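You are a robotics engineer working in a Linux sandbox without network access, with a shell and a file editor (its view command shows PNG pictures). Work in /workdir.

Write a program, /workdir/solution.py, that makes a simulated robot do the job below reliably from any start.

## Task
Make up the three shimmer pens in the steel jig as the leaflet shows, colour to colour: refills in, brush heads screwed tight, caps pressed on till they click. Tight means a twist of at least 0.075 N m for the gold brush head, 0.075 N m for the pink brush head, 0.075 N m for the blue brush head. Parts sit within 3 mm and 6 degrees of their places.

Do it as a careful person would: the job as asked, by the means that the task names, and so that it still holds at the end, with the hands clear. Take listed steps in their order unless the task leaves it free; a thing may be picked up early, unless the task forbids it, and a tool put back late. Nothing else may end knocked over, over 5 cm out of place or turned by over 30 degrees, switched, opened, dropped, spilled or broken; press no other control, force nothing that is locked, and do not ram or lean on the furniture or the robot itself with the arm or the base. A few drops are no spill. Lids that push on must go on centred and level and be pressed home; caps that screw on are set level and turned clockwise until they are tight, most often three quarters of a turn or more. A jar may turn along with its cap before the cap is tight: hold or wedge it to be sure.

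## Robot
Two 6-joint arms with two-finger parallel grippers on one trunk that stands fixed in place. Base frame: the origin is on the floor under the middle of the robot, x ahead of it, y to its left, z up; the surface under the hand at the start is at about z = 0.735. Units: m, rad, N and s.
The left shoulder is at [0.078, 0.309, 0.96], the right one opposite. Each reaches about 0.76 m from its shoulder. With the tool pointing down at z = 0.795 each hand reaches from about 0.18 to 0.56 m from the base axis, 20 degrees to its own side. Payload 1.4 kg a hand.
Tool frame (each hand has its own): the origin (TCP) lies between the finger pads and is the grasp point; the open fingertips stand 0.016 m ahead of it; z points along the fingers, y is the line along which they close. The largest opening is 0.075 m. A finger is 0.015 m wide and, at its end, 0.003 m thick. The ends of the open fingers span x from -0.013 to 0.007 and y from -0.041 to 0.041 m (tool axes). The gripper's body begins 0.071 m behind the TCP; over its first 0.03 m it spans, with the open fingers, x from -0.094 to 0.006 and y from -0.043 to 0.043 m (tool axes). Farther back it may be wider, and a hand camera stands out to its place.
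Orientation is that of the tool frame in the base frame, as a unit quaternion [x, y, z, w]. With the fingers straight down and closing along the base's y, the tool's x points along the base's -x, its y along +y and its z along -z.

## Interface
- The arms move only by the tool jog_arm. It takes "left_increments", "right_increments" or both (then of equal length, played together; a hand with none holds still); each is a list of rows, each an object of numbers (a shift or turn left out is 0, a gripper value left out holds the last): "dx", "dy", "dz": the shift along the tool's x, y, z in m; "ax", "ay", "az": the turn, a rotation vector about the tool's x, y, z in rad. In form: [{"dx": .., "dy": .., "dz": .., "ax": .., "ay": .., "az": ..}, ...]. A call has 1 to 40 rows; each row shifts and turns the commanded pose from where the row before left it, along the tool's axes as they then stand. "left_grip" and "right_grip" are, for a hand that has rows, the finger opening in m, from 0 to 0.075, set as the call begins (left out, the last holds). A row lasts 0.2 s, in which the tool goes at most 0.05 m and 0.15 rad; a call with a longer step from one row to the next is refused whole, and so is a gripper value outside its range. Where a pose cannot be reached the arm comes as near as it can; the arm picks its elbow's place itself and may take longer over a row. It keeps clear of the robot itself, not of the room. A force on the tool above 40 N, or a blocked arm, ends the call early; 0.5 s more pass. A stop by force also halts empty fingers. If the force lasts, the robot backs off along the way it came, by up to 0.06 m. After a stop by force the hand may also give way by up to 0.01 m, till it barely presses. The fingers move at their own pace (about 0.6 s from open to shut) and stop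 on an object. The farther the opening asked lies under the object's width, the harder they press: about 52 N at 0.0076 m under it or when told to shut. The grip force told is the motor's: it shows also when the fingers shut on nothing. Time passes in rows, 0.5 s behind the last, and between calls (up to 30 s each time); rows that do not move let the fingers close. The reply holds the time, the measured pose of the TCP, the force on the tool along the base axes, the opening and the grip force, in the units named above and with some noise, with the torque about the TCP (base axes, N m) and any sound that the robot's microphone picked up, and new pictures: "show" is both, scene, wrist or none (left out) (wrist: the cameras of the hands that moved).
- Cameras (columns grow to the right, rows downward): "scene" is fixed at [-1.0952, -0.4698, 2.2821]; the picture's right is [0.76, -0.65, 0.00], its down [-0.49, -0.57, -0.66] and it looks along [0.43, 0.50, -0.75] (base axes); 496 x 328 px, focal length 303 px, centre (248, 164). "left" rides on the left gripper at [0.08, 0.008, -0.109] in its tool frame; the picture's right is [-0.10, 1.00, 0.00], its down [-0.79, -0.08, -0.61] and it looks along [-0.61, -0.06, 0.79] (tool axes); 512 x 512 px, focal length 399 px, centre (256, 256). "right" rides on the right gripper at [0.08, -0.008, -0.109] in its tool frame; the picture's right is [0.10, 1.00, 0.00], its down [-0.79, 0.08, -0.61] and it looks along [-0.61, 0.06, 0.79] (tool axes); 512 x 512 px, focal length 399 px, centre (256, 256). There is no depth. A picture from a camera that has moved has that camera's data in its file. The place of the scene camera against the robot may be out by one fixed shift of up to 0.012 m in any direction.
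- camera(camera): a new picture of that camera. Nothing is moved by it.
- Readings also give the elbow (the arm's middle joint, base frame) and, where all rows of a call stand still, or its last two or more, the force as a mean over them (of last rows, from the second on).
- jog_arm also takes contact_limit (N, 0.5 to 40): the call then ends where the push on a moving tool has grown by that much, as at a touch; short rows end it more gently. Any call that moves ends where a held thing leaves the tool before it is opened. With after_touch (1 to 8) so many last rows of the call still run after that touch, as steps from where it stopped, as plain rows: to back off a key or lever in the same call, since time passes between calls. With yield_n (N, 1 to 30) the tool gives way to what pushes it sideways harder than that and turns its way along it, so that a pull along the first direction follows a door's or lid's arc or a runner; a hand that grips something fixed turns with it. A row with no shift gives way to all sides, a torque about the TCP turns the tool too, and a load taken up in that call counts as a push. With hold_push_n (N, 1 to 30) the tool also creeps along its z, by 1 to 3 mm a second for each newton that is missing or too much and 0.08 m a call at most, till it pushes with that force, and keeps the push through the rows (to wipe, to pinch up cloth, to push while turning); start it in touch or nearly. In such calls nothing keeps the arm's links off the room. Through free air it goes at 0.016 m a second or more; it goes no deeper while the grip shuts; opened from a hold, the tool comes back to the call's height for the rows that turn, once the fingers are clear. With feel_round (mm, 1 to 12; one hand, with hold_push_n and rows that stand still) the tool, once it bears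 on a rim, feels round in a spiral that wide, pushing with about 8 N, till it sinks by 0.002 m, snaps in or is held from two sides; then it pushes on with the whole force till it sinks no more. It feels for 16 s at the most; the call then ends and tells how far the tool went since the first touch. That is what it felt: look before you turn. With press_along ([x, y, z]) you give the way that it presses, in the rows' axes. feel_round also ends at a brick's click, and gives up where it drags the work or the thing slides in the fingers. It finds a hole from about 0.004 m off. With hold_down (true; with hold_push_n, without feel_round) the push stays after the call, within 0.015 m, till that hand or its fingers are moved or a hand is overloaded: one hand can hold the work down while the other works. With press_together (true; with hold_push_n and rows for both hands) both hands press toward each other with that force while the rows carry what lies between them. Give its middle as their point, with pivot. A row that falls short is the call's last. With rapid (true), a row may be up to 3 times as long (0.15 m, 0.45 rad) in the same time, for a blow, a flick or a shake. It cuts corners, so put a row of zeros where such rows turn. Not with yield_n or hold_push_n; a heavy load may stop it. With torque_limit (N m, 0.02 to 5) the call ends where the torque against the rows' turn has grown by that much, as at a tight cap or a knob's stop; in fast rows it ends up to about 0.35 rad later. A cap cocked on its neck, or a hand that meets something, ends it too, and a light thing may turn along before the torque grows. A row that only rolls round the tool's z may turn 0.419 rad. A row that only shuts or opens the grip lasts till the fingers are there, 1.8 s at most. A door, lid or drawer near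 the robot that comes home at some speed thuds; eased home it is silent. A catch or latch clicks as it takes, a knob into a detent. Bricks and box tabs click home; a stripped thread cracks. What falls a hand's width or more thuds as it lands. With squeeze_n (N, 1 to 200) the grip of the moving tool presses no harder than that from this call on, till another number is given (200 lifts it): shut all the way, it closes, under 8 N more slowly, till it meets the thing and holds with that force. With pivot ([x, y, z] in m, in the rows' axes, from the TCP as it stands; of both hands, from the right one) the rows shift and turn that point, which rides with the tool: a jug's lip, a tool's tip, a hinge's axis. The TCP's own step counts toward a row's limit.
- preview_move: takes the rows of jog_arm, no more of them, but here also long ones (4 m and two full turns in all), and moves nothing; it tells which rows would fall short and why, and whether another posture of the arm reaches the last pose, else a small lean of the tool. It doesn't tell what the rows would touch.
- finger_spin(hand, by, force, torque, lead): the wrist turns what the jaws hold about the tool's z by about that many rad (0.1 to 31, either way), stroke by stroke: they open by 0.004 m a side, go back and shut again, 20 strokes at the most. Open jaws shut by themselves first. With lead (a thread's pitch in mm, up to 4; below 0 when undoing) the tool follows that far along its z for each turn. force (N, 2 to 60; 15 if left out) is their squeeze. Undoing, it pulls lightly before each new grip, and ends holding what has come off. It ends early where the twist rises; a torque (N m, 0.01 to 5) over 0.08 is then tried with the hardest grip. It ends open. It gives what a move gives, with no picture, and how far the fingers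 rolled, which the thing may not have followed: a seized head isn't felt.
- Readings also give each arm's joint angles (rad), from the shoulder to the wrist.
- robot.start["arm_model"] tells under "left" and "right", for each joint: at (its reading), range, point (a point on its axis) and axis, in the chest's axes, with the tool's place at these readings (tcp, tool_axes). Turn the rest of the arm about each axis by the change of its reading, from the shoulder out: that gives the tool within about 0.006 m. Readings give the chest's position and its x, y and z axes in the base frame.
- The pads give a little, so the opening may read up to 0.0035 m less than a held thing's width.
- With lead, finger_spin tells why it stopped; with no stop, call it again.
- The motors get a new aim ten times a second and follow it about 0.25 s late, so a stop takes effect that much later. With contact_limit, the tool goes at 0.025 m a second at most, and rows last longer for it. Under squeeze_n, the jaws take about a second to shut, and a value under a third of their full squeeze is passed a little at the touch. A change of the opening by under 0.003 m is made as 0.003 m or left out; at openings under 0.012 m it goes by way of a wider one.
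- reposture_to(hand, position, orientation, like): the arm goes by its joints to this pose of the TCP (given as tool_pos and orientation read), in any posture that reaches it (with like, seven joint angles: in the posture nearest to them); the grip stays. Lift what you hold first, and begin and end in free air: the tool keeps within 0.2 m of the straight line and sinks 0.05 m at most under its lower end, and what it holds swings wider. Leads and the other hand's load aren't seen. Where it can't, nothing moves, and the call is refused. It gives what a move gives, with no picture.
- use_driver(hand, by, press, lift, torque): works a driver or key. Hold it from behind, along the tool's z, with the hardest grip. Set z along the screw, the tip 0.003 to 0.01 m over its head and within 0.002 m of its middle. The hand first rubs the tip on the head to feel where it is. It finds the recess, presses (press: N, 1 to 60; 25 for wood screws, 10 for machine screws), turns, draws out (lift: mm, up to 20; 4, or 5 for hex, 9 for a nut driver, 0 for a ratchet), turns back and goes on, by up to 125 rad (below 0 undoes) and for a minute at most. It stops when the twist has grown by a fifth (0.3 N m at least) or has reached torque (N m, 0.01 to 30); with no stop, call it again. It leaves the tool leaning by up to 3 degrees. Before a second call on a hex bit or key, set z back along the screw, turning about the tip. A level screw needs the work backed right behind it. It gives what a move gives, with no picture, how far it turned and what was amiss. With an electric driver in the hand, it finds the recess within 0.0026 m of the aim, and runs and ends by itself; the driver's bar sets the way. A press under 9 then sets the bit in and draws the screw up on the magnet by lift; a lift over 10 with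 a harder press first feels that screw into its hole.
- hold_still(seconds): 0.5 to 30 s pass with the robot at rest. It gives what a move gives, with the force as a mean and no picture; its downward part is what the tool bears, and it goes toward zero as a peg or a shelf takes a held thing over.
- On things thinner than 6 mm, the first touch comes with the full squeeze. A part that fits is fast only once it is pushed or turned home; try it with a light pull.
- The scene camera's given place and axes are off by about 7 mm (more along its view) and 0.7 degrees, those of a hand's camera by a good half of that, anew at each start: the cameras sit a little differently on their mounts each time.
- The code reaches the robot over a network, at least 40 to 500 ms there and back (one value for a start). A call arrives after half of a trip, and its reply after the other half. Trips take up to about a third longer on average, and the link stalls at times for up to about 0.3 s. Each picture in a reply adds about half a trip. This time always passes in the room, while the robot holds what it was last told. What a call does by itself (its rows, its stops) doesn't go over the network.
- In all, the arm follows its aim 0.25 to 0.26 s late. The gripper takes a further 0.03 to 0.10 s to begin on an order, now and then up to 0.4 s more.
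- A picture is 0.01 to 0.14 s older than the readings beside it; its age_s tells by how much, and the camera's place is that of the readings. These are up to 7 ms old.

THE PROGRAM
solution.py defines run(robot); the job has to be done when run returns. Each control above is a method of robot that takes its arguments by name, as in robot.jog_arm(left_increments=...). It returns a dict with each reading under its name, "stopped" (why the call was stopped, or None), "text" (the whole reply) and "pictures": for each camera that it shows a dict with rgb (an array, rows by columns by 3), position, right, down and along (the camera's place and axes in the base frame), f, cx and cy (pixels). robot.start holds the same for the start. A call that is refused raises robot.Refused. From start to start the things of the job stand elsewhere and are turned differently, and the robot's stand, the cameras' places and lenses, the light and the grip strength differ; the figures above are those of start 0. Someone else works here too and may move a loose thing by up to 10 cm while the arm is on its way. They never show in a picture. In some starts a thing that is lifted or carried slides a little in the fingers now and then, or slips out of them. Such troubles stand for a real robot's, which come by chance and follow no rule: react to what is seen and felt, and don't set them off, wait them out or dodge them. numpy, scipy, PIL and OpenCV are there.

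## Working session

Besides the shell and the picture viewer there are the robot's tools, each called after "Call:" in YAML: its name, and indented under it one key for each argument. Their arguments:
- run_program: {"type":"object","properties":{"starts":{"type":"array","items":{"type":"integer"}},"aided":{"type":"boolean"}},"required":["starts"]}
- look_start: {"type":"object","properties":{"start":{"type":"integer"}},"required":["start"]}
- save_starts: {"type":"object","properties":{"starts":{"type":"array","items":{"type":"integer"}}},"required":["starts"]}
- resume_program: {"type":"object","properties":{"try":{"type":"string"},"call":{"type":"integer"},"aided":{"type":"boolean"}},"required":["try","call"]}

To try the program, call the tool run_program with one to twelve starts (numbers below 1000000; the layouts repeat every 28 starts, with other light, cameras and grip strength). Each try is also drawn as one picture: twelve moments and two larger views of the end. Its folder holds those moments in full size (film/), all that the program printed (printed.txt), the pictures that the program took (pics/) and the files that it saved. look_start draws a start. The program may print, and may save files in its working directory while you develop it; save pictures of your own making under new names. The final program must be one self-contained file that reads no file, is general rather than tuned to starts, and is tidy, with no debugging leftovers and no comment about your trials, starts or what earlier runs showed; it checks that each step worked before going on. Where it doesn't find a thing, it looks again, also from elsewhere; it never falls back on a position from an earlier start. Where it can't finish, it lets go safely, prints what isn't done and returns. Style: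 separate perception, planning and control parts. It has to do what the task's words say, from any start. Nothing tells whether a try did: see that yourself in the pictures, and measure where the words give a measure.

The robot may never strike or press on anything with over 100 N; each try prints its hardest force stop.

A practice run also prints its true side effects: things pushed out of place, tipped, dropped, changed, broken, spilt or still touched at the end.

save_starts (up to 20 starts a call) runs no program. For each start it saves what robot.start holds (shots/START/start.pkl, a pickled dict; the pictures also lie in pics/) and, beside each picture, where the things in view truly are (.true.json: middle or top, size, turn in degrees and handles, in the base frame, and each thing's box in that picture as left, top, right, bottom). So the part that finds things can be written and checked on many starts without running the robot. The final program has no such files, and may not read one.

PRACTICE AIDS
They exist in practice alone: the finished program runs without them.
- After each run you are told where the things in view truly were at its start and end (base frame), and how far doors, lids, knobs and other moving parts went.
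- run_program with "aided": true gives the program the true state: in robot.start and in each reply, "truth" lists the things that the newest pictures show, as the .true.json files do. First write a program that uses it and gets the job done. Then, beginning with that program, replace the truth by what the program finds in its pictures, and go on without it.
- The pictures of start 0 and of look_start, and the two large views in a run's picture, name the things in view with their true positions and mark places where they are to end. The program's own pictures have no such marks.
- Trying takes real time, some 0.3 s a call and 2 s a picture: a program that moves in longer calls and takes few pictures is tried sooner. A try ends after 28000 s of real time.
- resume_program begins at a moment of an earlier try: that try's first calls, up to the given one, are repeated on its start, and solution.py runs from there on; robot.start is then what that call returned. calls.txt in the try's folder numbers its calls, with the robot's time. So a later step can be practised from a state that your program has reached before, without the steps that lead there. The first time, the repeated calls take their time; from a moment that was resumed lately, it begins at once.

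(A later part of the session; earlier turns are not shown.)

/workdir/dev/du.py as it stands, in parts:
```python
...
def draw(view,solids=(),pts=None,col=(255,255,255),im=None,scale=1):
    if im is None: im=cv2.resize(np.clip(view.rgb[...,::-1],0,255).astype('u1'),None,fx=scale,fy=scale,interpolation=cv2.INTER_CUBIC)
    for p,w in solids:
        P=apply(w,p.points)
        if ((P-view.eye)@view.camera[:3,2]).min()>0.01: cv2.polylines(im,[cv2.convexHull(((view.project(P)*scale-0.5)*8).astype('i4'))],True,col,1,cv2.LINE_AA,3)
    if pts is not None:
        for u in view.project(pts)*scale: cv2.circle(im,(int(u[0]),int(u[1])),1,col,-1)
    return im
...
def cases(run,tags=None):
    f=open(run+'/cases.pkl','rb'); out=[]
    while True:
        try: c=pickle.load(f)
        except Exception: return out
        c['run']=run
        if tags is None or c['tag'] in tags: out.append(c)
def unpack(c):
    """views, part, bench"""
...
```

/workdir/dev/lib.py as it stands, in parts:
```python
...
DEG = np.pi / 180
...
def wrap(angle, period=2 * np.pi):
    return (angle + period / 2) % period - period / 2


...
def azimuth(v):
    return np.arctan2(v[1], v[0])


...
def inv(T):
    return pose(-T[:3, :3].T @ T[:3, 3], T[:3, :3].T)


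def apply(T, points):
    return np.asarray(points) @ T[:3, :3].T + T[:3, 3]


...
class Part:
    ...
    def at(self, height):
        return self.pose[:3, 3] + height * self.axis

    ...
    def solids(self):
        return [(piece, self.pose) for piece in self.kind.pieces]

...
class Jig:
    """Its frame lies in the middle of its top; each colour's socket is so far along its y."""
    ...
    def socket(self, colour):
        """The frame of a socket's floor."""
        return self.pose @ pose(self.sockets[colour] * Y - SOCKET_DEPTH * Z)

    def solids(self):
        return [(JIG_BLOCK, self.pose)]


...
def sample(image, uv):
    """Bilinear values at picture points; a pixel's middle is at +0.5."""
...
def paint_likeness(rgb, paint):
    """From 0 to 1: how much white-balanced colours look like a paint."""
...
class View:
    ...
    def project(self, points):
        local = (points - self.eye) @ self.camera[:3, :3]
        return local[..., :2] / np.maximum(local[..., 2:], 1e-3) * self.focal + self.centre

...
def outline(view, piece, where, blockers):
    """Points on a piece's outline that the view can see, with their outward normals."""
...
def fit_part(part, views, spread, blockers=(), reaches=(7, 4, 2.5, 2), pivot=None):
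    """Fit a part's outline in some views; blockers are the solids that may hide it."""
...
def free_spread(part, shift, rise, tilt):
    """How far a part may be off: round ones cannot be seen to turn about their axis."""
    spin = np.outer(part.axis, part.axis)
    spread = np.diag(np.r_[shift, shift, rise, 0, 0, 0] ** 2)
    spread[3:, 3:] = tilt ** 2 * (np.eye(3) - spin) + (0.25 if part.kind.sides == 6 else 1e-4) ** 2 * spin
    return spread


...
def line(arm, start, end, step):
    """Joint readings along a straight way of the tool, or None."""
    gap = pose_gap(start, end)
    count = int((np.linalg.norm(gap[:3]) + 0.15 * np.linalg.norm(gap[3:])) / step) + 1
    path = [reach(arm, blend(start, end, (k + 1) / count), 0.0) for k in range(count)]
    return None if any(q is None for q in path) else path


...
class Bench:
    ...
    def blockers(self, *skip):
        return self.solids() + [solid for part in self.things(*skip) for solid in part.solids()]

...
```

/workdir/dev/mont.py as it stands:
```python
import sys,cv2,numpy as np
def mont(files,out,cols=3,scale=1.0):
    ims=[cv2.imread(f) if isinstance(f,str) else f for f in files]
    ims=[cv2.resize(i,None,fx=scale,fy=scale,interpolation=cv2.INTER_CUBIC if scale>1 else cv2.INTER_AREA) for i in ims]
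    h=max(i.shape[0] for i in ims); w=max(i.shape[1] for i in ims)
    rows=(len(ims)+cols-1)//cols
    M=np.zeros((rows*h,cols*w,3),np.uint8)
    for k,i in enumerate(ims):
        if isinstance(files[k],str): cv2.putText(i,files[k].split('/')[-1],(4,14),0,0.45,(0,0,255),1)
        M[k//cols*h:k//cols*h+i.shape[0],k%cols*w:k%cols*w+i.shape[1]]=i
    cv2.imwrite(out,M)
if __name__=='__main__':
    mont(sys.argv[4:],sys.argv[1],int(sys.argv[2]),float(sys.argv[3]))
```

View /workdir/runs/031_start11/film.png

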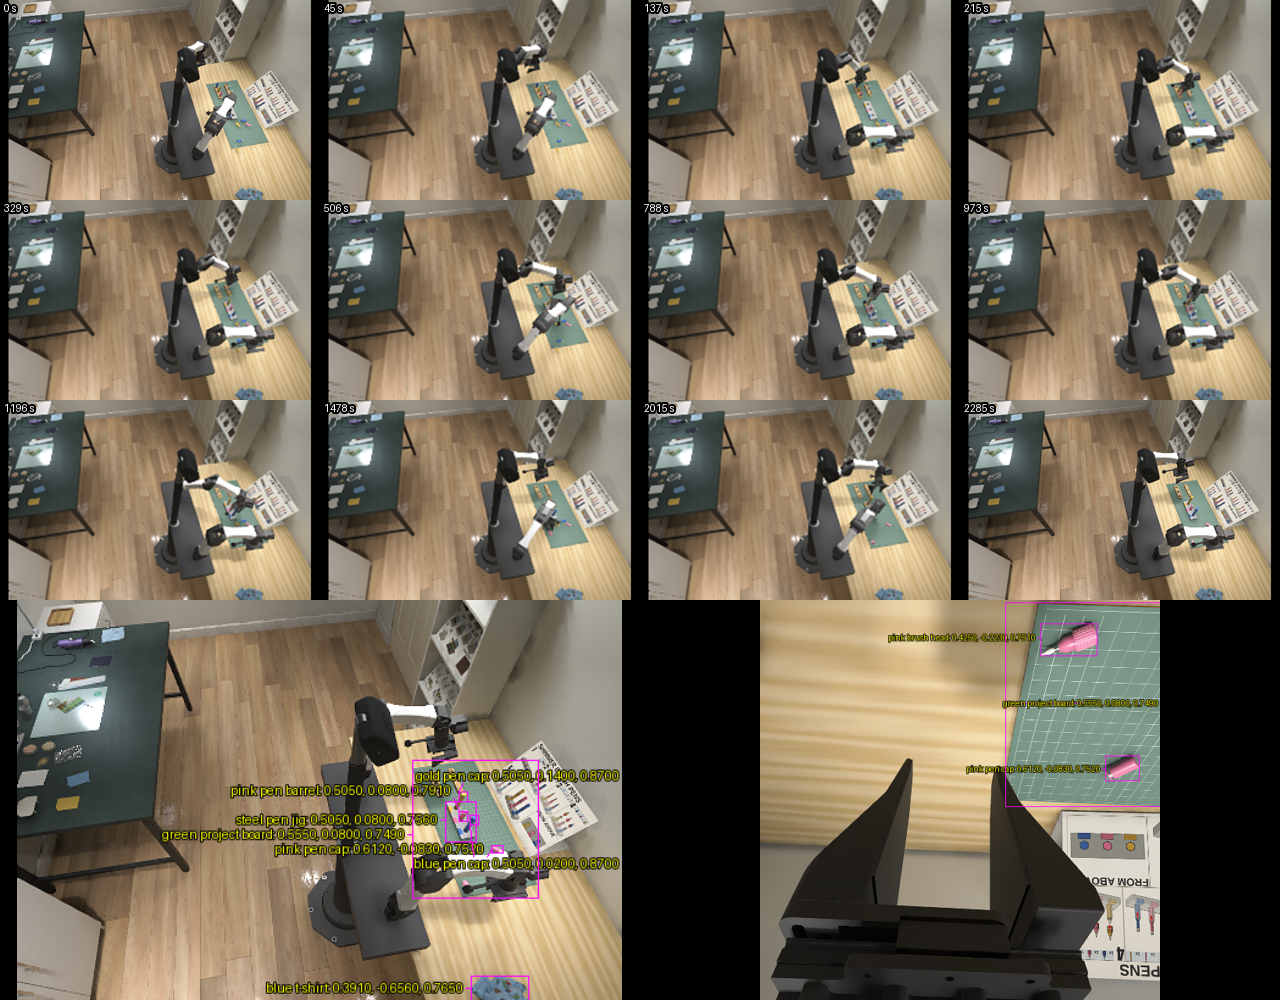

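```bash
cd /workdir; grep -n "MISSED" runs/031_start*/trace.txt | awk -F: '{print $1, $3}' | awk '{a[$1]=a[$1]" "$2} END {for (k in a) print k, a[k]}' | sort; sed -n '/CHECKPOINT survey/,/ 480 /p' runs/031_start12/trace.txt | cut -c1-230 | head -90
```

```text
runs/031_start1/trace.txt  380 713 899 996
runs/031_start10/trace.txt  325 355 405 456 480 518 551 579 671 833 859 894 947 1007 1038
runs/031_start12/trace.txt  343 363 383 400 433 456 763 794 829 903 926 973
runs/031_start5/trace.txt  931 960 976 1967 2159 2351 2543 2735
runs/031_start7/trace.txt  477 753 787 808 834 861 883
runs/031_start8/trace.txt  737 784 839 868 931 964
runs/031_start9/trace.txt  368
  92  104 CHECKPOINT survey wall 151 cpu 23
  92  104 direct blue barrel left [476.34 205.46 784.46] [-0.03 -0.02  1.  ] cost 0.79 lean 43 open 0.036 
  96  127  pre True support 0.82 presence 0.96 [ -2.36  -1.05  -0.55 -14.43   4.11 -71.08]
 101  134  settled [  0.36  -0.16   0.04 -22.06   9.23 -12.69]
 102  137  width 0.0178
 112  156   sight pen ['0.91', '0.98/61 d0.16[ 0.01 -0.05 -0.03]', '0.90/107 d0.15[-0.04  0.18 -0.02]'] part 0.71 237 [-1.    1.83  0.84 43.77 24.81  7.64]
 123  172   sight pen ['0.88', '0.87/74 d0.13[ 0.04 -0.11 -0.07]', '0.90/104 d0.15[-0.09  0.18 -0.04]'] part 0.72 209 [ 0.02  0.05 -2.34  1.09 -0.74  3.96]
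 123  172    gap [ 0.99 -1.2   4.76 -0.   -0.    0.  ] height -2.8
 131  180   sight pen ['0.87', '0.85/66 d0.15[ 0.01 -0.04 -0.03]', '0.89/106 d0.15[-0.08  0.15 -0.04]'] part 0.72 238 [-0.08 -0.1   2.01 -1.12  1.6  -8.49]
 131  180    gap [-1.82 -2.91 -0.46 -0.    0.   -0.  ] height 5.0
 139  188   sight pen ['0.86', '0.81/56 d0.15[-0.    0.01  0.01]', '0.88/105 d0.15[-0.05  0.11 -0.03]'] part 0.71 236 [-0.02  0.    0.02  1.41  0.11 -6.62]
 139  188    gap [-0.75  1.51 -0.    0.    0.    3.82] height 4.5
 142  190   sight pen ['0.91', '0.93/70 d0.14[ 0.02 -0.09 -0.05]', '0.89/106 d0.15[-0.11  0.14 -0.03]'] part 0.71 236 [-0.    0.04  0.09 -0.56  0.04  9.94]
 142  190    gap [-1.37  0.49 -0.    0.    0.    0.  ] height 4.0
 145  192   sight pen ['0.91', '0.96/80 d0.14[ 0.04 -0.13 -0.08]', '0.89/106 d0.15[-0.14  0.19 -0.03]'] part 0.73 243 [-0.03  0.06 -0.06  0.31  0.52  2.35]
 145  192    gap [-0.08  0.42 -0.    0.    0.   -0.  ] height 2.5
 151  199   sight pen ['0.89', '0.88/75 d0.13[ 0.03 -0.09 -0.05]', '0.89/106 d0.15[-0.09  0.12 -0.03]'] part 0.67 186 [ 0.07 -0.01 -2.05  0.15 -0.35  7.93]
 151  199    dipped [-0.35  0.22 -6.36]
 151  199   lowered, over release by 12.1
 153  204   lowered, over release by -2.7
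 158  209  rest ['0.90', '0.94/68 d0.14[ 0.04 -0.09 -0.04]', '0.89/106 d0.15[-0.03  0.14 -0.04]'] 0.75 191 [ 0.35 -0.12  0.08] [-0. -0.  1.]
 158  209 CHECKPOINT rrel_blue wall 224 cpu 32
 158  209 direct pink barrel left [475.2   94.89 783.71] [0. 0. 1.] cost 0.61 lean 35 open 0.036 
 165  223  pre True support 0.86 presence 0.99 [  1.2   -0.04  -0.48   2.78  -4.93 -44.84]
 169  229  settled [  0.66   0.5    0.01 -23.64   6.61  -9.7 ]
 170  231  width 0.0178
 180  250   sight pen ['0.95', '0.95/131 d0.13[ 0.02 -0.04 -0.04]', '0.92/141 d0.42[-0.16  0.09  0.02]'] part 0.84 245 [ -1.01   1.3    0.88   6.88   7.22 -28.37]
 191  265   sight pen ['0.94', '0.94/135 d0.12[ 0.02 -0.05 -0.05]', '0.94/144 d0.42[ 0.11  0.23 -0.04]'] part 0.83 243 [ 0.04  0.02 -0.05  1.07 -0.31 -4.8 ]
 191  265    gap [-0.38 -0.44 -0.    0.   -0.    0.  ] height 3.8
 195  269   sight pen ['0.96', '0.96/135 d0.11[ 0.01 -0.09 -0.07]', '0.94/144 d0.43[ 0.13  0.35 -0.02]'] part 0.78 184 [-0.11  0.08 -0.55  1.1   0.7   6.42]
 195  269    dipped [-0.33  0.34 -4.94]
 195  269   lowered, over release by 13.6
 197  275   lowered, over release by 0.1
 199  278   lowered, over release by -0.2
 204  282  rest ['0.96', '0.96/118 d0.12[ 0.06 -0.17 -0.14]', '0.95/146 d0.42[0.18 0.42 0.05]'] 0.84 214 [ 0.36 -0.06  0.4 ] [-0. -0.  1.]
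 204  282 CHECKPOINT rrel_pink wall 279 cpu 40
 204  282 direct gold barrel left [475.25 149.75 783.99] [-0.03  0.01  1.  ] cost 0.52 lean 28 open 0.036 
 211  297  pre True support 0.80 presence 0.99 [ 0.2   0.37 -0.2   5.06  1.96 -2.16]
 217  305  settled [  0.15  -0.     0.07 -11.37   7.22  -6.58]
 218  308  width 0.0178
 228  324   sight pen ['0.98', '0.98/168 d0.22[ 0.01 -0.01  0.01]', '0.98/133 d0.22[ 0.06  0.15 -0.08]'] part 0.68 178 [ -2.05  -0.     1.56   0.4   40.66 -31.2 ]
 234  332   sight pen ['0.98', '0.98/188 d0.22[-0.02  0.01  0.04]', '0.97/132 d0.22[ 0.06  0.08 -0.09]'] part 0.48 126 [  0.41   0.14   0.45   2.56  -3.2  -10.12]
 234  332    gap [-0.54 -0.87 -0.    0.   -0.    0.  ] height 3.6
 237  334   sight pen ['0.98', '0.99/188 d0.22[ 0.04 -0.02 -0.03]', '0.97/132 d0.21[ 0.07  0.05 -0.06]'] part 0.65 176 [-0.51  0.3   0.    0.6   2.69 94.08]
 237  334    gap [  0.59  -0.13  -0.     0.    -0.   -86.97] height 3.4
 240  336   sight pen ['0.99', '1.00/192 d0.22[ 0.02 -0.01 -0.03]', '0.97/132 d0.22[ 0.02  0.06 -0.06]'] part 0.46 122 [-0.21  0.05 -0.03 -2.1   3.66 29.4 ]
 240  336    gap [  -0.43    0.02   -0.      0.     -0.   -107.36] height 3.8
 243  338   sight pen ['0.98', '0.98/186 d0.22[ 0.05 -0.01 -0.06]', '0.98/133 d0.22[ 0.02  0.02 -0.03]'] part 0.52 136 [-0.01  0.01 -0.1  -0.24 -0.12 13.06]
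 243  338    gap [   0.5     0.66   -0.      0.     -0.   -109.15] height 3.5
 246  340   sight pen ['0.98', '0.98/186 d0.22[ 0.04 -0.01 -0.04]', '0.97/132 d0.22[ 0.02  0.04 -0.05]'] part 0.49 128 [  0.07  -0.08   0.05  -0.45  -0.12 -19.5 ]
 246  340    gap [  0.34   0.17  -0.     0.    -0.   -82.22] height 3.6
 249  342   sight pen ['0.98', '0.97/184 d0.22[ 0.01  0.   -0.02]', '0.98/133 d0.22[ 0.02  0.03 -0.04]'] part 0.47 123 [-0.13  0.24  0.52  0.69 -3.8  66.35]
 249  342    gap [   0.62   -0.98   -0.      0.     -0.   -139.44] height 4.2
 252  345   sight pen ['0.98', '0.98/185 d0.22[ 0.02 -0.   -0.03]', '0.98/133 d0.23[ 0.04  0.03 -0.06]'] part 0.52 138 [  0.22  -0.15  -0.45   1.6   -0.85 -51.83]
 252  345    gap [ -0.04   0.78  -0.     0.    -0.   -85.83] height 4.0
 255  347   sight pen ['0.99', '0.99/187 d0.22[ 0.04 -0.01 -0.04]', '0.98/133 d0.23[ 0.05  0.07 -0.07]'] part 0.49 129 [-0.1  -0.04 -0.11 -1.8   3.66 -1.15]
 255  347    gap [ -0.05  -0.04  -0.     0.    -0.   -75.  ] height 3.9
 258  349   sight pen ['0.99', '0.99/187 d0.23[ 0.04 -0.02 -0.06]', '0.98/133 d0.23[ 0.07 -0.01 -0.03]'] part 0.49 129 [ 0.04  0.09  0.25  1.08 -4.08 24.18]
 258  349    gap [  0.03  -0.47  -0.    -0.    -0.   -96.4 ] height 4.2
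 261  351   sight pen ['0.98', '0.98/183 d0.23[ 0.02 -0.01 -0.01]', '0.98/133 d0.22[ 0.06  0.05 -0.06]'] part 0.48 125 [-0.46  0.25  0.66 -0.07  1.47 93.67]
 261  351    gap [   0.9    -0.14   -0.37    0.     -0.   -188.77] height 4.9
 264  353   sight pen ['0.99', '0.99/187 d0.23[-0.02  0.01  0.03]', '0.98/133 d0.22[ 0.07  0.01 -0.05]'] part 0.52 136 [  0.27  -0.21  -0.86  -0.36   2.93 -75.11]
 264  353    gap [  -0.36   -0.13   -0.     -0.     -0.   -103.18] height 4.3
 267  356   sight pen ['0.98', '0.98/182 d0.23[ 0.04 -0.02 -0.04]', '0.98/133 d0.22[ 0.01  0.02 -0.05]'] part 0.46 120 [-0.14  0.16  0.41  0.3  -6.52 40.64]
 267  356    gap [   0.81    0.4    -0.01   -0.     -0.   -130.67] height 4.5
 272  360   sight pen ['0.99', '0.98/180 d0.22[ 0.08 -0.03 -0.08]', '0.98/133 d0.22[ 0.05 -0.02 -0.03]'] part 0.49 97 [ 0.2  -0.06 -0.03  0.04 -0.52 -5.24]
 272  360    dipped [-0.42  0.58 -7.92]
 272  360   lowered, over release by 10.6
 274  367   lowered, over release by 3.5
 276  371   lowered, over release by 3.3
 278  374   lowered, over release by 3.2
 280  378 TROUBLE barrel gold the gold barrel will not go down
 293  398   sight pen ['0.25', '0.11/14 d0.11[ 0.   -0.21 -0.01]', '0.41/51 d0.20[ 1.5  -0.57  0.1 ]'] part 0.50 102 [  4.72  -0.57  -3.34   7.48 -23.14 -33.87]
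 309  428   sight pen ['0.25', '0.11/15 d0.12[-0.52 -0.27 -0.09]', '0.41/52 d0.20[ 1.49 -0.54  0.09]'] part 0.38 67 [  3.1   -1.35   0.62 -21.58 -51.77 -80.96]
 309  428    gap [12.91 -1.76 15.14  0.   -0.   75.34] height -13.1
 323  450   sight pen ['0.25', '0.11/14 d0.12[ 0.   -0.17  0.  ]', '0.39/50 d0.21[ 1.5  -0.55  0.08]'] part 0.63 129 [  0.25  -0.32  -0.13  -5.    -7.55 -76.26]
 323  450    gap [ 13.14  -1.68  12.42  -0.   -25.24  82.9 ] height -10.4
 332  460   sight pen ['0.22', '0.10/17 d0.19[-0.71 -0.36 -0.05]', '0.39/53 d0.21[ 1.51 -0.56  0.08]'] part 0.57 148 [ 0.23  0.2   1.12  2.76 -9.77  7.52]
 332  460    gap [ 1.49  1.13 -0.   -0.    0.   -0.  ] height 3.3
 335  462   sight pen ['0.23', '0.11/17 d0.19[-2.5  -0.55 -0.29]', '0.40/54 d0.21[ 1.5  -0.51  0.08]'] part 0.57 144 [ 0.3   0.03 -0.38 -1.96 -8.45 18.3 ]
 335  462    gap [-0.27  0.39 -0.   -0.    2.32 -9.88] height 3.2
 343  470   sight pen ['0.23', '0.10/16 d0.18[-2.19 -0.52 -0.26]', '0.40/54 d0.21[ 1.49 -0.51  0.09]'] part 0.59 150 [ -0.43  -0.02  -0.17   0.65   7.71 -10.53]
 343  470    dipped [ 1.   -0.91  2.3 ]
 343  470    MISSED
 355  482   sight pen ['0.24', '0.10/18 d0.19[-0.2  -0.28 -0.01]', '0.40/55 d0.21[ 1.53 -0.49  0.07]'] part 0.57 147 [-0.06 -0.05 -0.31 -0.8   4.37 -9.32]
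 355  482    gap [-0.1   0.48 -0.   -0.   -0.    0.  ] height 2.6
 363  490   sight pen ['0.21', '0.10/18 d0.19[ 0.5  -0.25  0.03]', '0.39/52 d0.21[ 1.46 -0.53  0.09]'] part 0.57 146 [-0.08  0.02  0.18  0.01 -0.41  9.62]
 363  490    dipped [ 0.07 -0.22  1.19]
 363  490    MISSED
 375  503   sight pen ['0.22', '0.09/16 d0.18[ 0.12 -0.25 -0.01]', '0.41/56 d0.21[ 1.51 -0.53  0.1 ]'] part 0.61 155 [-0.03 -0.02 -0.09 -0.32  1.16 -6.42]
```

```bash
cd /workdir/dev; sed -n 268,296p ../runs/031_start12/calls.txt; cat > t34.py <<'E'
from du import *
import sys
run=sys.argv[1]; calls=list(map(int,sys.argv[2:]))
ims=[]
for c in cases(run):
    if c['call'] in calls:
        views,part,b=unpack(c)
        for v in views:
            centre=part.at(0.005)
            sc=float(np.clip(np.linalg.norm(v.eye-centre)/0.1,1,3))
            pen=b.pens.get(part.colour)
            im=draw(v,part.solids(),col=(0,0,255),scale=sc)
            im=draw(v,pen.solids() if pen else b.jig.solids(),col=(0,255,255),scale=sc,im=im)
            im=cv2.getRectSubPix(im,(400,400),tuple(map(float,v.project(centre)*sc)))
            if v.camera[:3,1]@Z>0: im=im[::-1,::-1].copy()
            cv2.putText(im,'%s %d %s'%(c['tag'],c['call'],v.side),(4,20),0,0.6,(0,255,255),2); ims.append(im)
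while len(ims)%4: ims.append(ims[0]*0)
cv2.imwrite('/tmp/v.jpg',np.vstack([np.hstack(ims[i:i+4]) for i in range(0,len(ims),4)]))
E
python3 t34.py ../runs/031_start12 234 267 272 293
```

```text
268 357.6 s jog_arm
269 359.3 s jog_arm
270 360.2 s jog_arm
271 360.3 s camera
272 360.6 s camera
273 365.9 s jog_arm
274 367.3 s jog_arm
275 370.0 s jog_arm
276 370.8 s jog_arm
277 373.3 s jog_arm
278 374.1 s jog_arm
279 377.1 s jog_arm
280 378.1 s jog_arm
281 380.7 s jog_arm
282 381.8 s jog_arm
283 385.6 s jog_arm
284 386.4 s jog_arm
285 387.3 s reposture_to
286 388.6 s jog_arm
287 389.7 s jog_arm
288 390.5 s reposture_to
289 396.1 s jog_arm
290 396.9 s jog_arm
291 397.8 s reposture_to
292 397.9 s camera
293 398.2 s camera
294 403.2 s jog_arm
295 404.0 s jog_arm
296 407.1 s jog_arm
```

View /tmp/v.jpg

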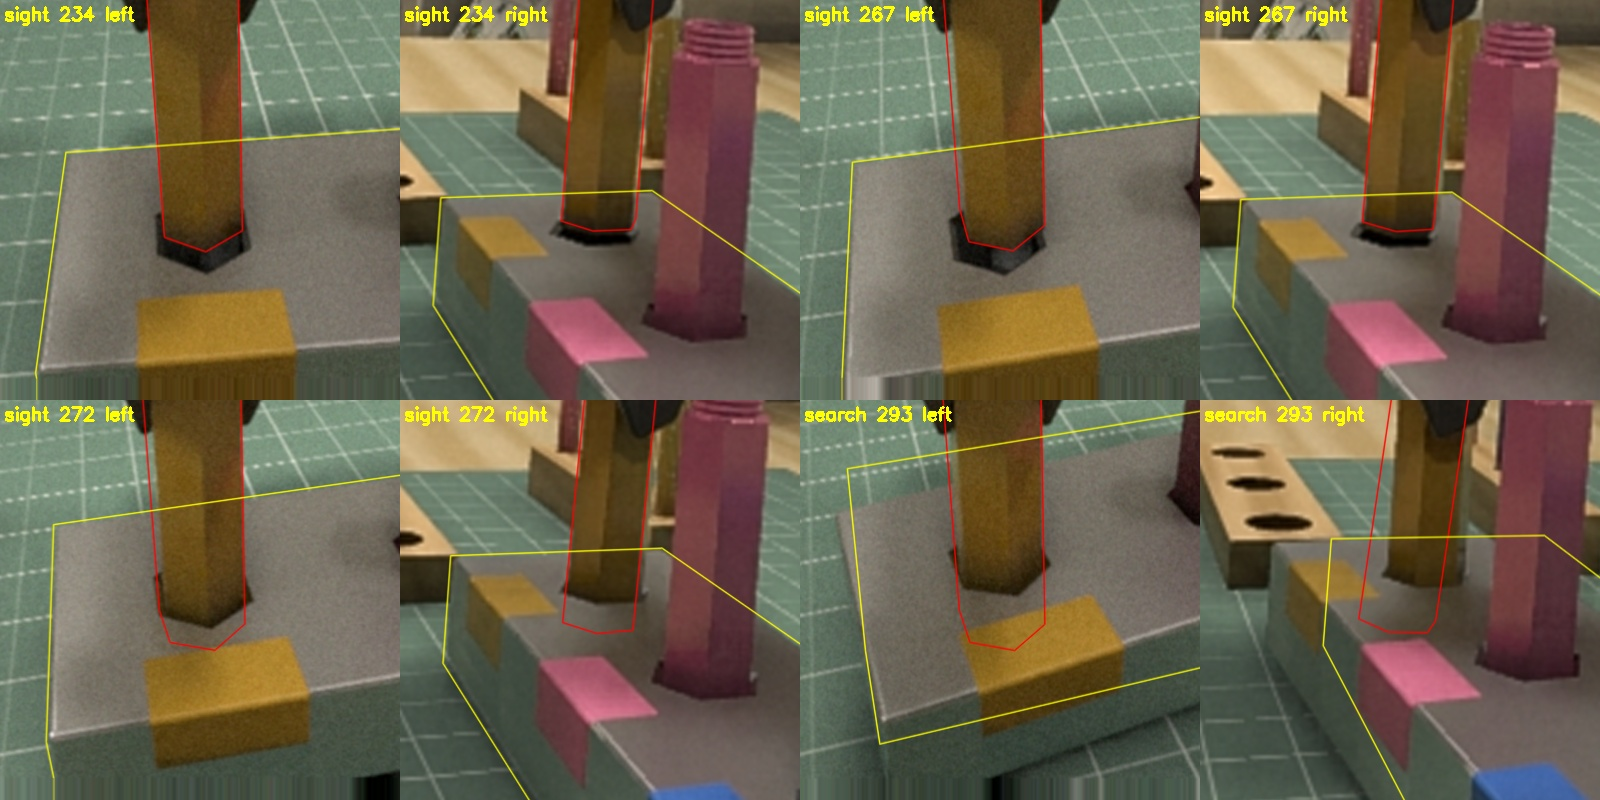

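```bash
cd /workdir/dev; for s in 1 2 5 6 9 10 11; do grep -m1 -B3 "place of the gold" ../runs/031_start$s/trace.txt | cut -c1-200; done; for s in 1 2 5 6 9 10 11; do n=$(grep -m1 "place of the gold" ../runs/031_start$s/trace.txt | awk '{print $1}'); ls ../runs/031_start$s/snap$(printf %04d $n)*; done > /tmp/l.txt; cat /tmp/l.txt; python3 mont.py /tmp/v.jpg 4 1 $(cat /tmp/l.txt)
```

```text
1055 1400 TROUBLE brush head gold the gold brush head is no longer on its pen
1065 1412  rest ['0.82', '0.77/44 d0.40[-0.26 -0.09  0.01]', '0.89/51 d0.25[-0.12  0.09  0.01]'] 0.71 170 [ 0.01 -0.04 -0.36] [-0.  0.  1.]
1065 1412  work left lean 22 sweep 120
1069 1421 TROUBLE brush head gold the place of the gold pen is not as it was
 546  772 TROUBLE brush head gold the gold brush head is no longer on its pen
 556  786  rest ['0.86', '0.81/48 d0.34[ 0.13 -0.09  0.02]', '0.92/61 d0.23[-0.37  0.1  -0.07]'] 0.78 189 [-0.24 -0.07 -0.24] [-0.  0.  1.]
 556  786  work left lean 22 sweep 120
 560  794 TROUBLE brush head gold the place of the gold pen is not as it was
 635  920   lowered, over release by -1.8
 640  926  rest ['0.88', '0.65/93 dinf[ 0.99 -1.41 -0.56]', '0.84/65 d0.19[-0.02 -0.02 -0.01]'] 0.70 160 [-0.24 -0.2  -0.29] [-0.01 -0.    1.  ]
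 640  926  work left lean 22 sweep 120
 647  944 TROUBLE brush head gold the place of the gold pen is not as it was
 991 1801   lowered, over release by -3.0
 996 1806  rest ['0.64', '0.70/95 dinf[-2.75 -2.66  0.86]', '0.67/58 d0.37[ 0.41  0.75 -0.19]'] 0.78 168 [-0.39  0.74  0.6 ] [0.01 0.   1.  ]
 996 1806  work left lean 15 sweep 0
1003 1820 TROUBLE cap gold the place of the gold pen is not as it was
 513  882   lowered, over release by -1.5
 518  889  rest ['0.00', '0.67/89 d0.56[-1.46 -0.6  -0.12]', '0.64/34 d0.44[0.03 0.08 0.34]'] 0.72 185 [0.18 0.28 0.39] [0. 0. 1.]
 518  889  work left lean 22 sweep 120
 525  908 TROUBLE brush head gold the place of the gold pen is not as it was
1547 1819   lowered, over release by -2.3
1552 1823  rest ['0.74', '0.72/76 dinf[-1.15  0.61 -0.64]', '0.76/70 d0.39[-0.01  0.05  0.09]'] 0.70 156 [-0.3   0.18 -0.33] [0.01 0.01 1.  ]
1552 1823  work right lean 21 sweep 0
1559 1837 TROUBLE cap gold the place of the gold pen is not as it was
1047 1667   lowered, over release by -1.8
1052 1672  rest ['0.74', '0.60/70 d0.95[ 1.17  0.08 -0.55]', '0.75/67 d0.35[ 0.11  0.05 -0.02]'] 0.71 157 [-0.16 -0.06  0.34] [0.01 0.01 1.  ]
1052 1672  work left lean 12 sweep 0
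1059 1684 TROUBLE cap gold the place of the gold pen is not as it was
../runs/031_start1/snap1069_046.jpg
../runs/031_start2/snap0560_044.jpg
../runs/031_start5/snap0647_047.jpg
../runs/031_start6/snap1003_087.jpg
../runs/031_start9/snap0525_048.jpg
../runs/031_start10/snap1559_072.jpg
../runs/031_start11/snap1059_067.jpg
```

View /tmp/v.jpg

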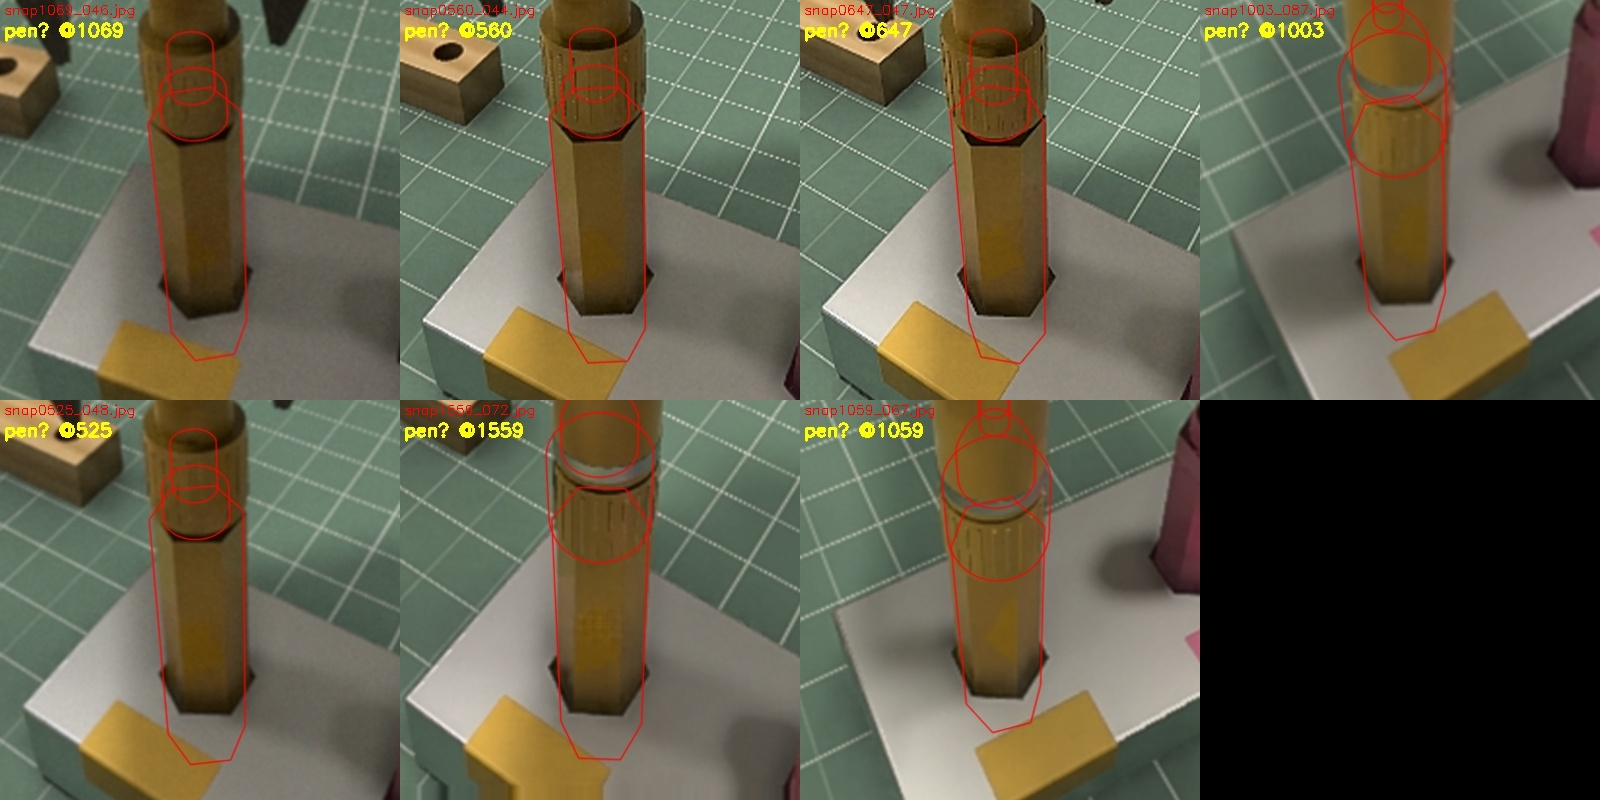

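```bash
cd /workdir/dev; cat > t35.py <<'E'
from du import *
import collections
runs=sorted(glob.glob('/workdir/runs/031_start*'))
data=collections.defaultdict(list)
rng=np.random.default_rng(0)
for run in runs:
    if not glob.glob(run+'/state_survey.pkl'): continue
    cs=cases(run,('sight','rest','take'))
    last={}
    for c in cs:
        key=(c['tag'],c['part'][0],c['part'][1])
        if c['call']-last.get(key,-100)<60: continue
        last[key]=c['call']
        views,part,b=unpack(c)
        things=[part] if c['tag']=='take' else ([b.pens[part.colour]] if part.colour in b.pens else [])+[part]
        for t in things:
            bl=b.blockers(t)+([] if t is part else part.solids())
            for v in views:
                f=fit_part(t,[v],free_spread(t,0.001,0.001,0.02),bl)
                if f.support<0.35: continue
                own=[(p,f.pose,-0.0001) for p in t.kind.pieces]+[(p,w,0.0005) for p,w in bl]+[(p,w,0.0) for p,w in v.hands]
                for p in t.kind.pieces:
                    if p.paint=='metal': continue
                    P,N=outline(v,p,f.pose,own)
                    if not len(P): continue
                    uv=v.project(P); T=np.c_[-N[:,1],N[:,0]]
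                    S=lambda d: np.mean([sample(v.rgb,uv+d*N+k*T) for k in (-1,0,1)],axis=0)
                    data[t.colour if p.paint=='body' else 'white'].append(np.stack([S(-2.2),S(2.2)],1))
pickle.dump({k:np.vstack(v) for k,v in data.items()},open('/tmp/edgecol.pkl','wb'))
E
time python3 t35.py
cat > t36.py <<'E'
from du import *
D=pickle.load(open('/tmp/edgecol.pkl','rb')); ims=[]
for k in ('gold','pink','blue','white'):
    d=D[k]; top=d.max(-1)+6; u=(d[...,0]-d[...,1])/top; v=(d[...,1]-d[...,2])/top
    H=[np.histogram2d(-v[:,i],u[:,i],bins=130,range=[(-0.8,0.5),(-0.6,0.7)])[0] for i in (0,1)]
    im=np.zeros((130,130,3),'u1'); im[...,2]=np.clip(np.log1p(H[0])*55,0,255); im[...,1]=np.clip(np.log1p(H[1])*55,0,255)
    im=cv2.resize(im,None,fx=3,fy=3,interpolation=cv2.INTER_NEAREST)
    for g in np.arange(-0.8,0.8,0.2):
        x=int((g+0.6)*300); y=int((0.8-g)*300); c=(255,100,100) if abs(g)<0.01 else (110,40,40)
        cv2.line(im,(x,0),(x,390),c); cv2.line(im,(0,y),(390,y),c)
    L=paint_likeness(d,k); cv2.putText(im,'%s in %.2f out %.2f n %d'%(k,(L[:,0]>0.3).mean(),(L[:,1]>0.3).mean(),len(d)),(4,16),0,0.5,(255,255,255)); ims.append(im)
cv2.imwrite('/tmp/v.png',np.hstack(ims))
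E
python3 t36.py
```

```text
real	1m2.934s
user	1m0.980s
sys	0m0.717s
```

View /tmp/v.png

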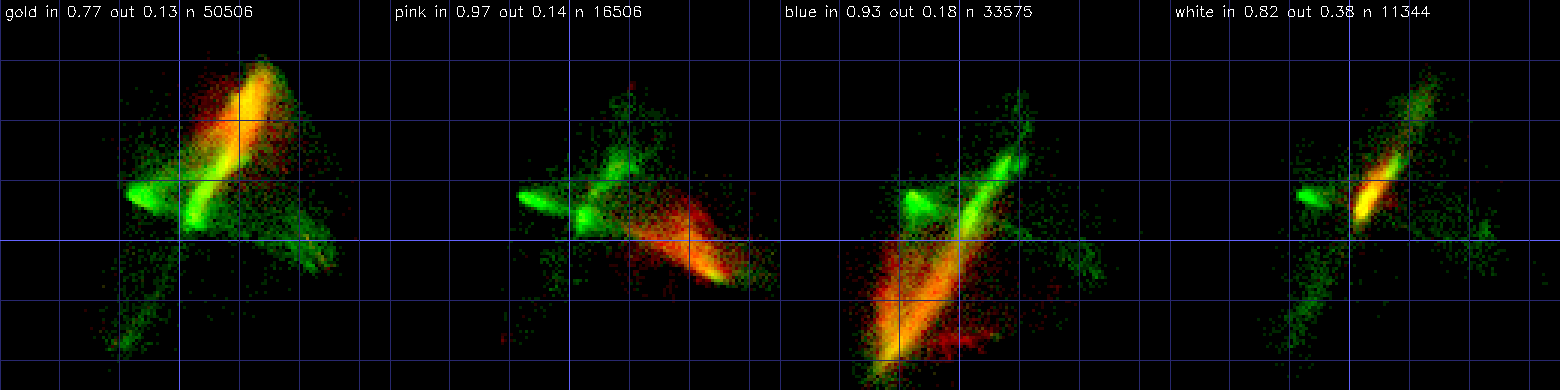

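```bash
cd /workdir/dev; cat > t37.py <<'E'
from du import *
import collections
runs=sorted(glob.glob('/workdir/runs/031_start*'))
sp=collections.defaultdict(list); tl=collections.defaultdict(list)
for run in runs:
    for c in cases(run,('sight',))[::3]:
        for k,h,P in c['pens']:
            if h==c['part'][1]:
                S=Jig(*c['jig']).socket(h); L=inv(S)@P
                sp[h,k].append(wrap(azimuth(L[:3,0]),np.pi/3)/DEG); tl[h,k].append(np.r_[L[:3,3]*1e3,(apply(L,0.085*Z)*1e3)[:2]])
for k in sorted(sp): print(k,len(sp[k]),np.percentile(sp[k],[5,25,50,75,95]),np.mean(tl[k],0),np.std(tl[k],0))
E
python3 t37.py; grep -h -A12 -i "true\|truth" ../runs/031_start11/printed.txt | head -30; cat ../runs/031_start11/printed.txt | head
```

```text
('blue', 'penbarrel') 42 [-3.92 -3.74 -1.78  1.67  2.4 ] [ 0.32 -0.16  0.45  1.73  1.37] [0.19 0.18 0.37 1.65 1.98]
('blue', 'penbrush head') 43 [0.55 0.55 0.55 5.89 5.89] [-0.07  0.21  0.63 -0.02  0.61] [0.06 0.23 0.17 0.16 0.1 ]
('blue', 'penrefill') 21 [-8.23 -0.67 -0.67 -0.53  1.5 ] [ 0.17 -0.12  0.53  1.02 -1.1 ] [0.2  0.16 0.16 0.98 0.68]
('gold', 'penbarrel') 27 [-16.33 -14.76  -2.11   1.1   12.8 ] [ 0.12 -0.08  0.25 -0.27  0.45] [0.52 0.21 0.24 0.82 0.75]
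('gold', 'penbrush head') 19 [-8.23 -7.29 -0.34 14.18 19.74] [ 0.14 -0.3   0.56  0.21  0.29] [0.27 0.39 0.28 0.24 0.84]
('gold', 'penrefill') 90 [-16.03  -1.83   2.36   8.81  15.74] [ 0.17 -0.45  0.52 -0.11  0.42] [0.78 0.53 0.32 2.72 1.89]
('pink', 'penbarrel') 21 [-4.28 -2.85 -0.29  0.23 11.  ] [ 0.26 -0.02  0.49  0.48  0.17] [0.59 0.39 0.46 0.59 0.98]
Not done: the gold cap (the place of the gold pen is not as it was).
Not done: the pink brush head (there is no clear way for the left arm).
Not done: the pink cap (not reached).
```

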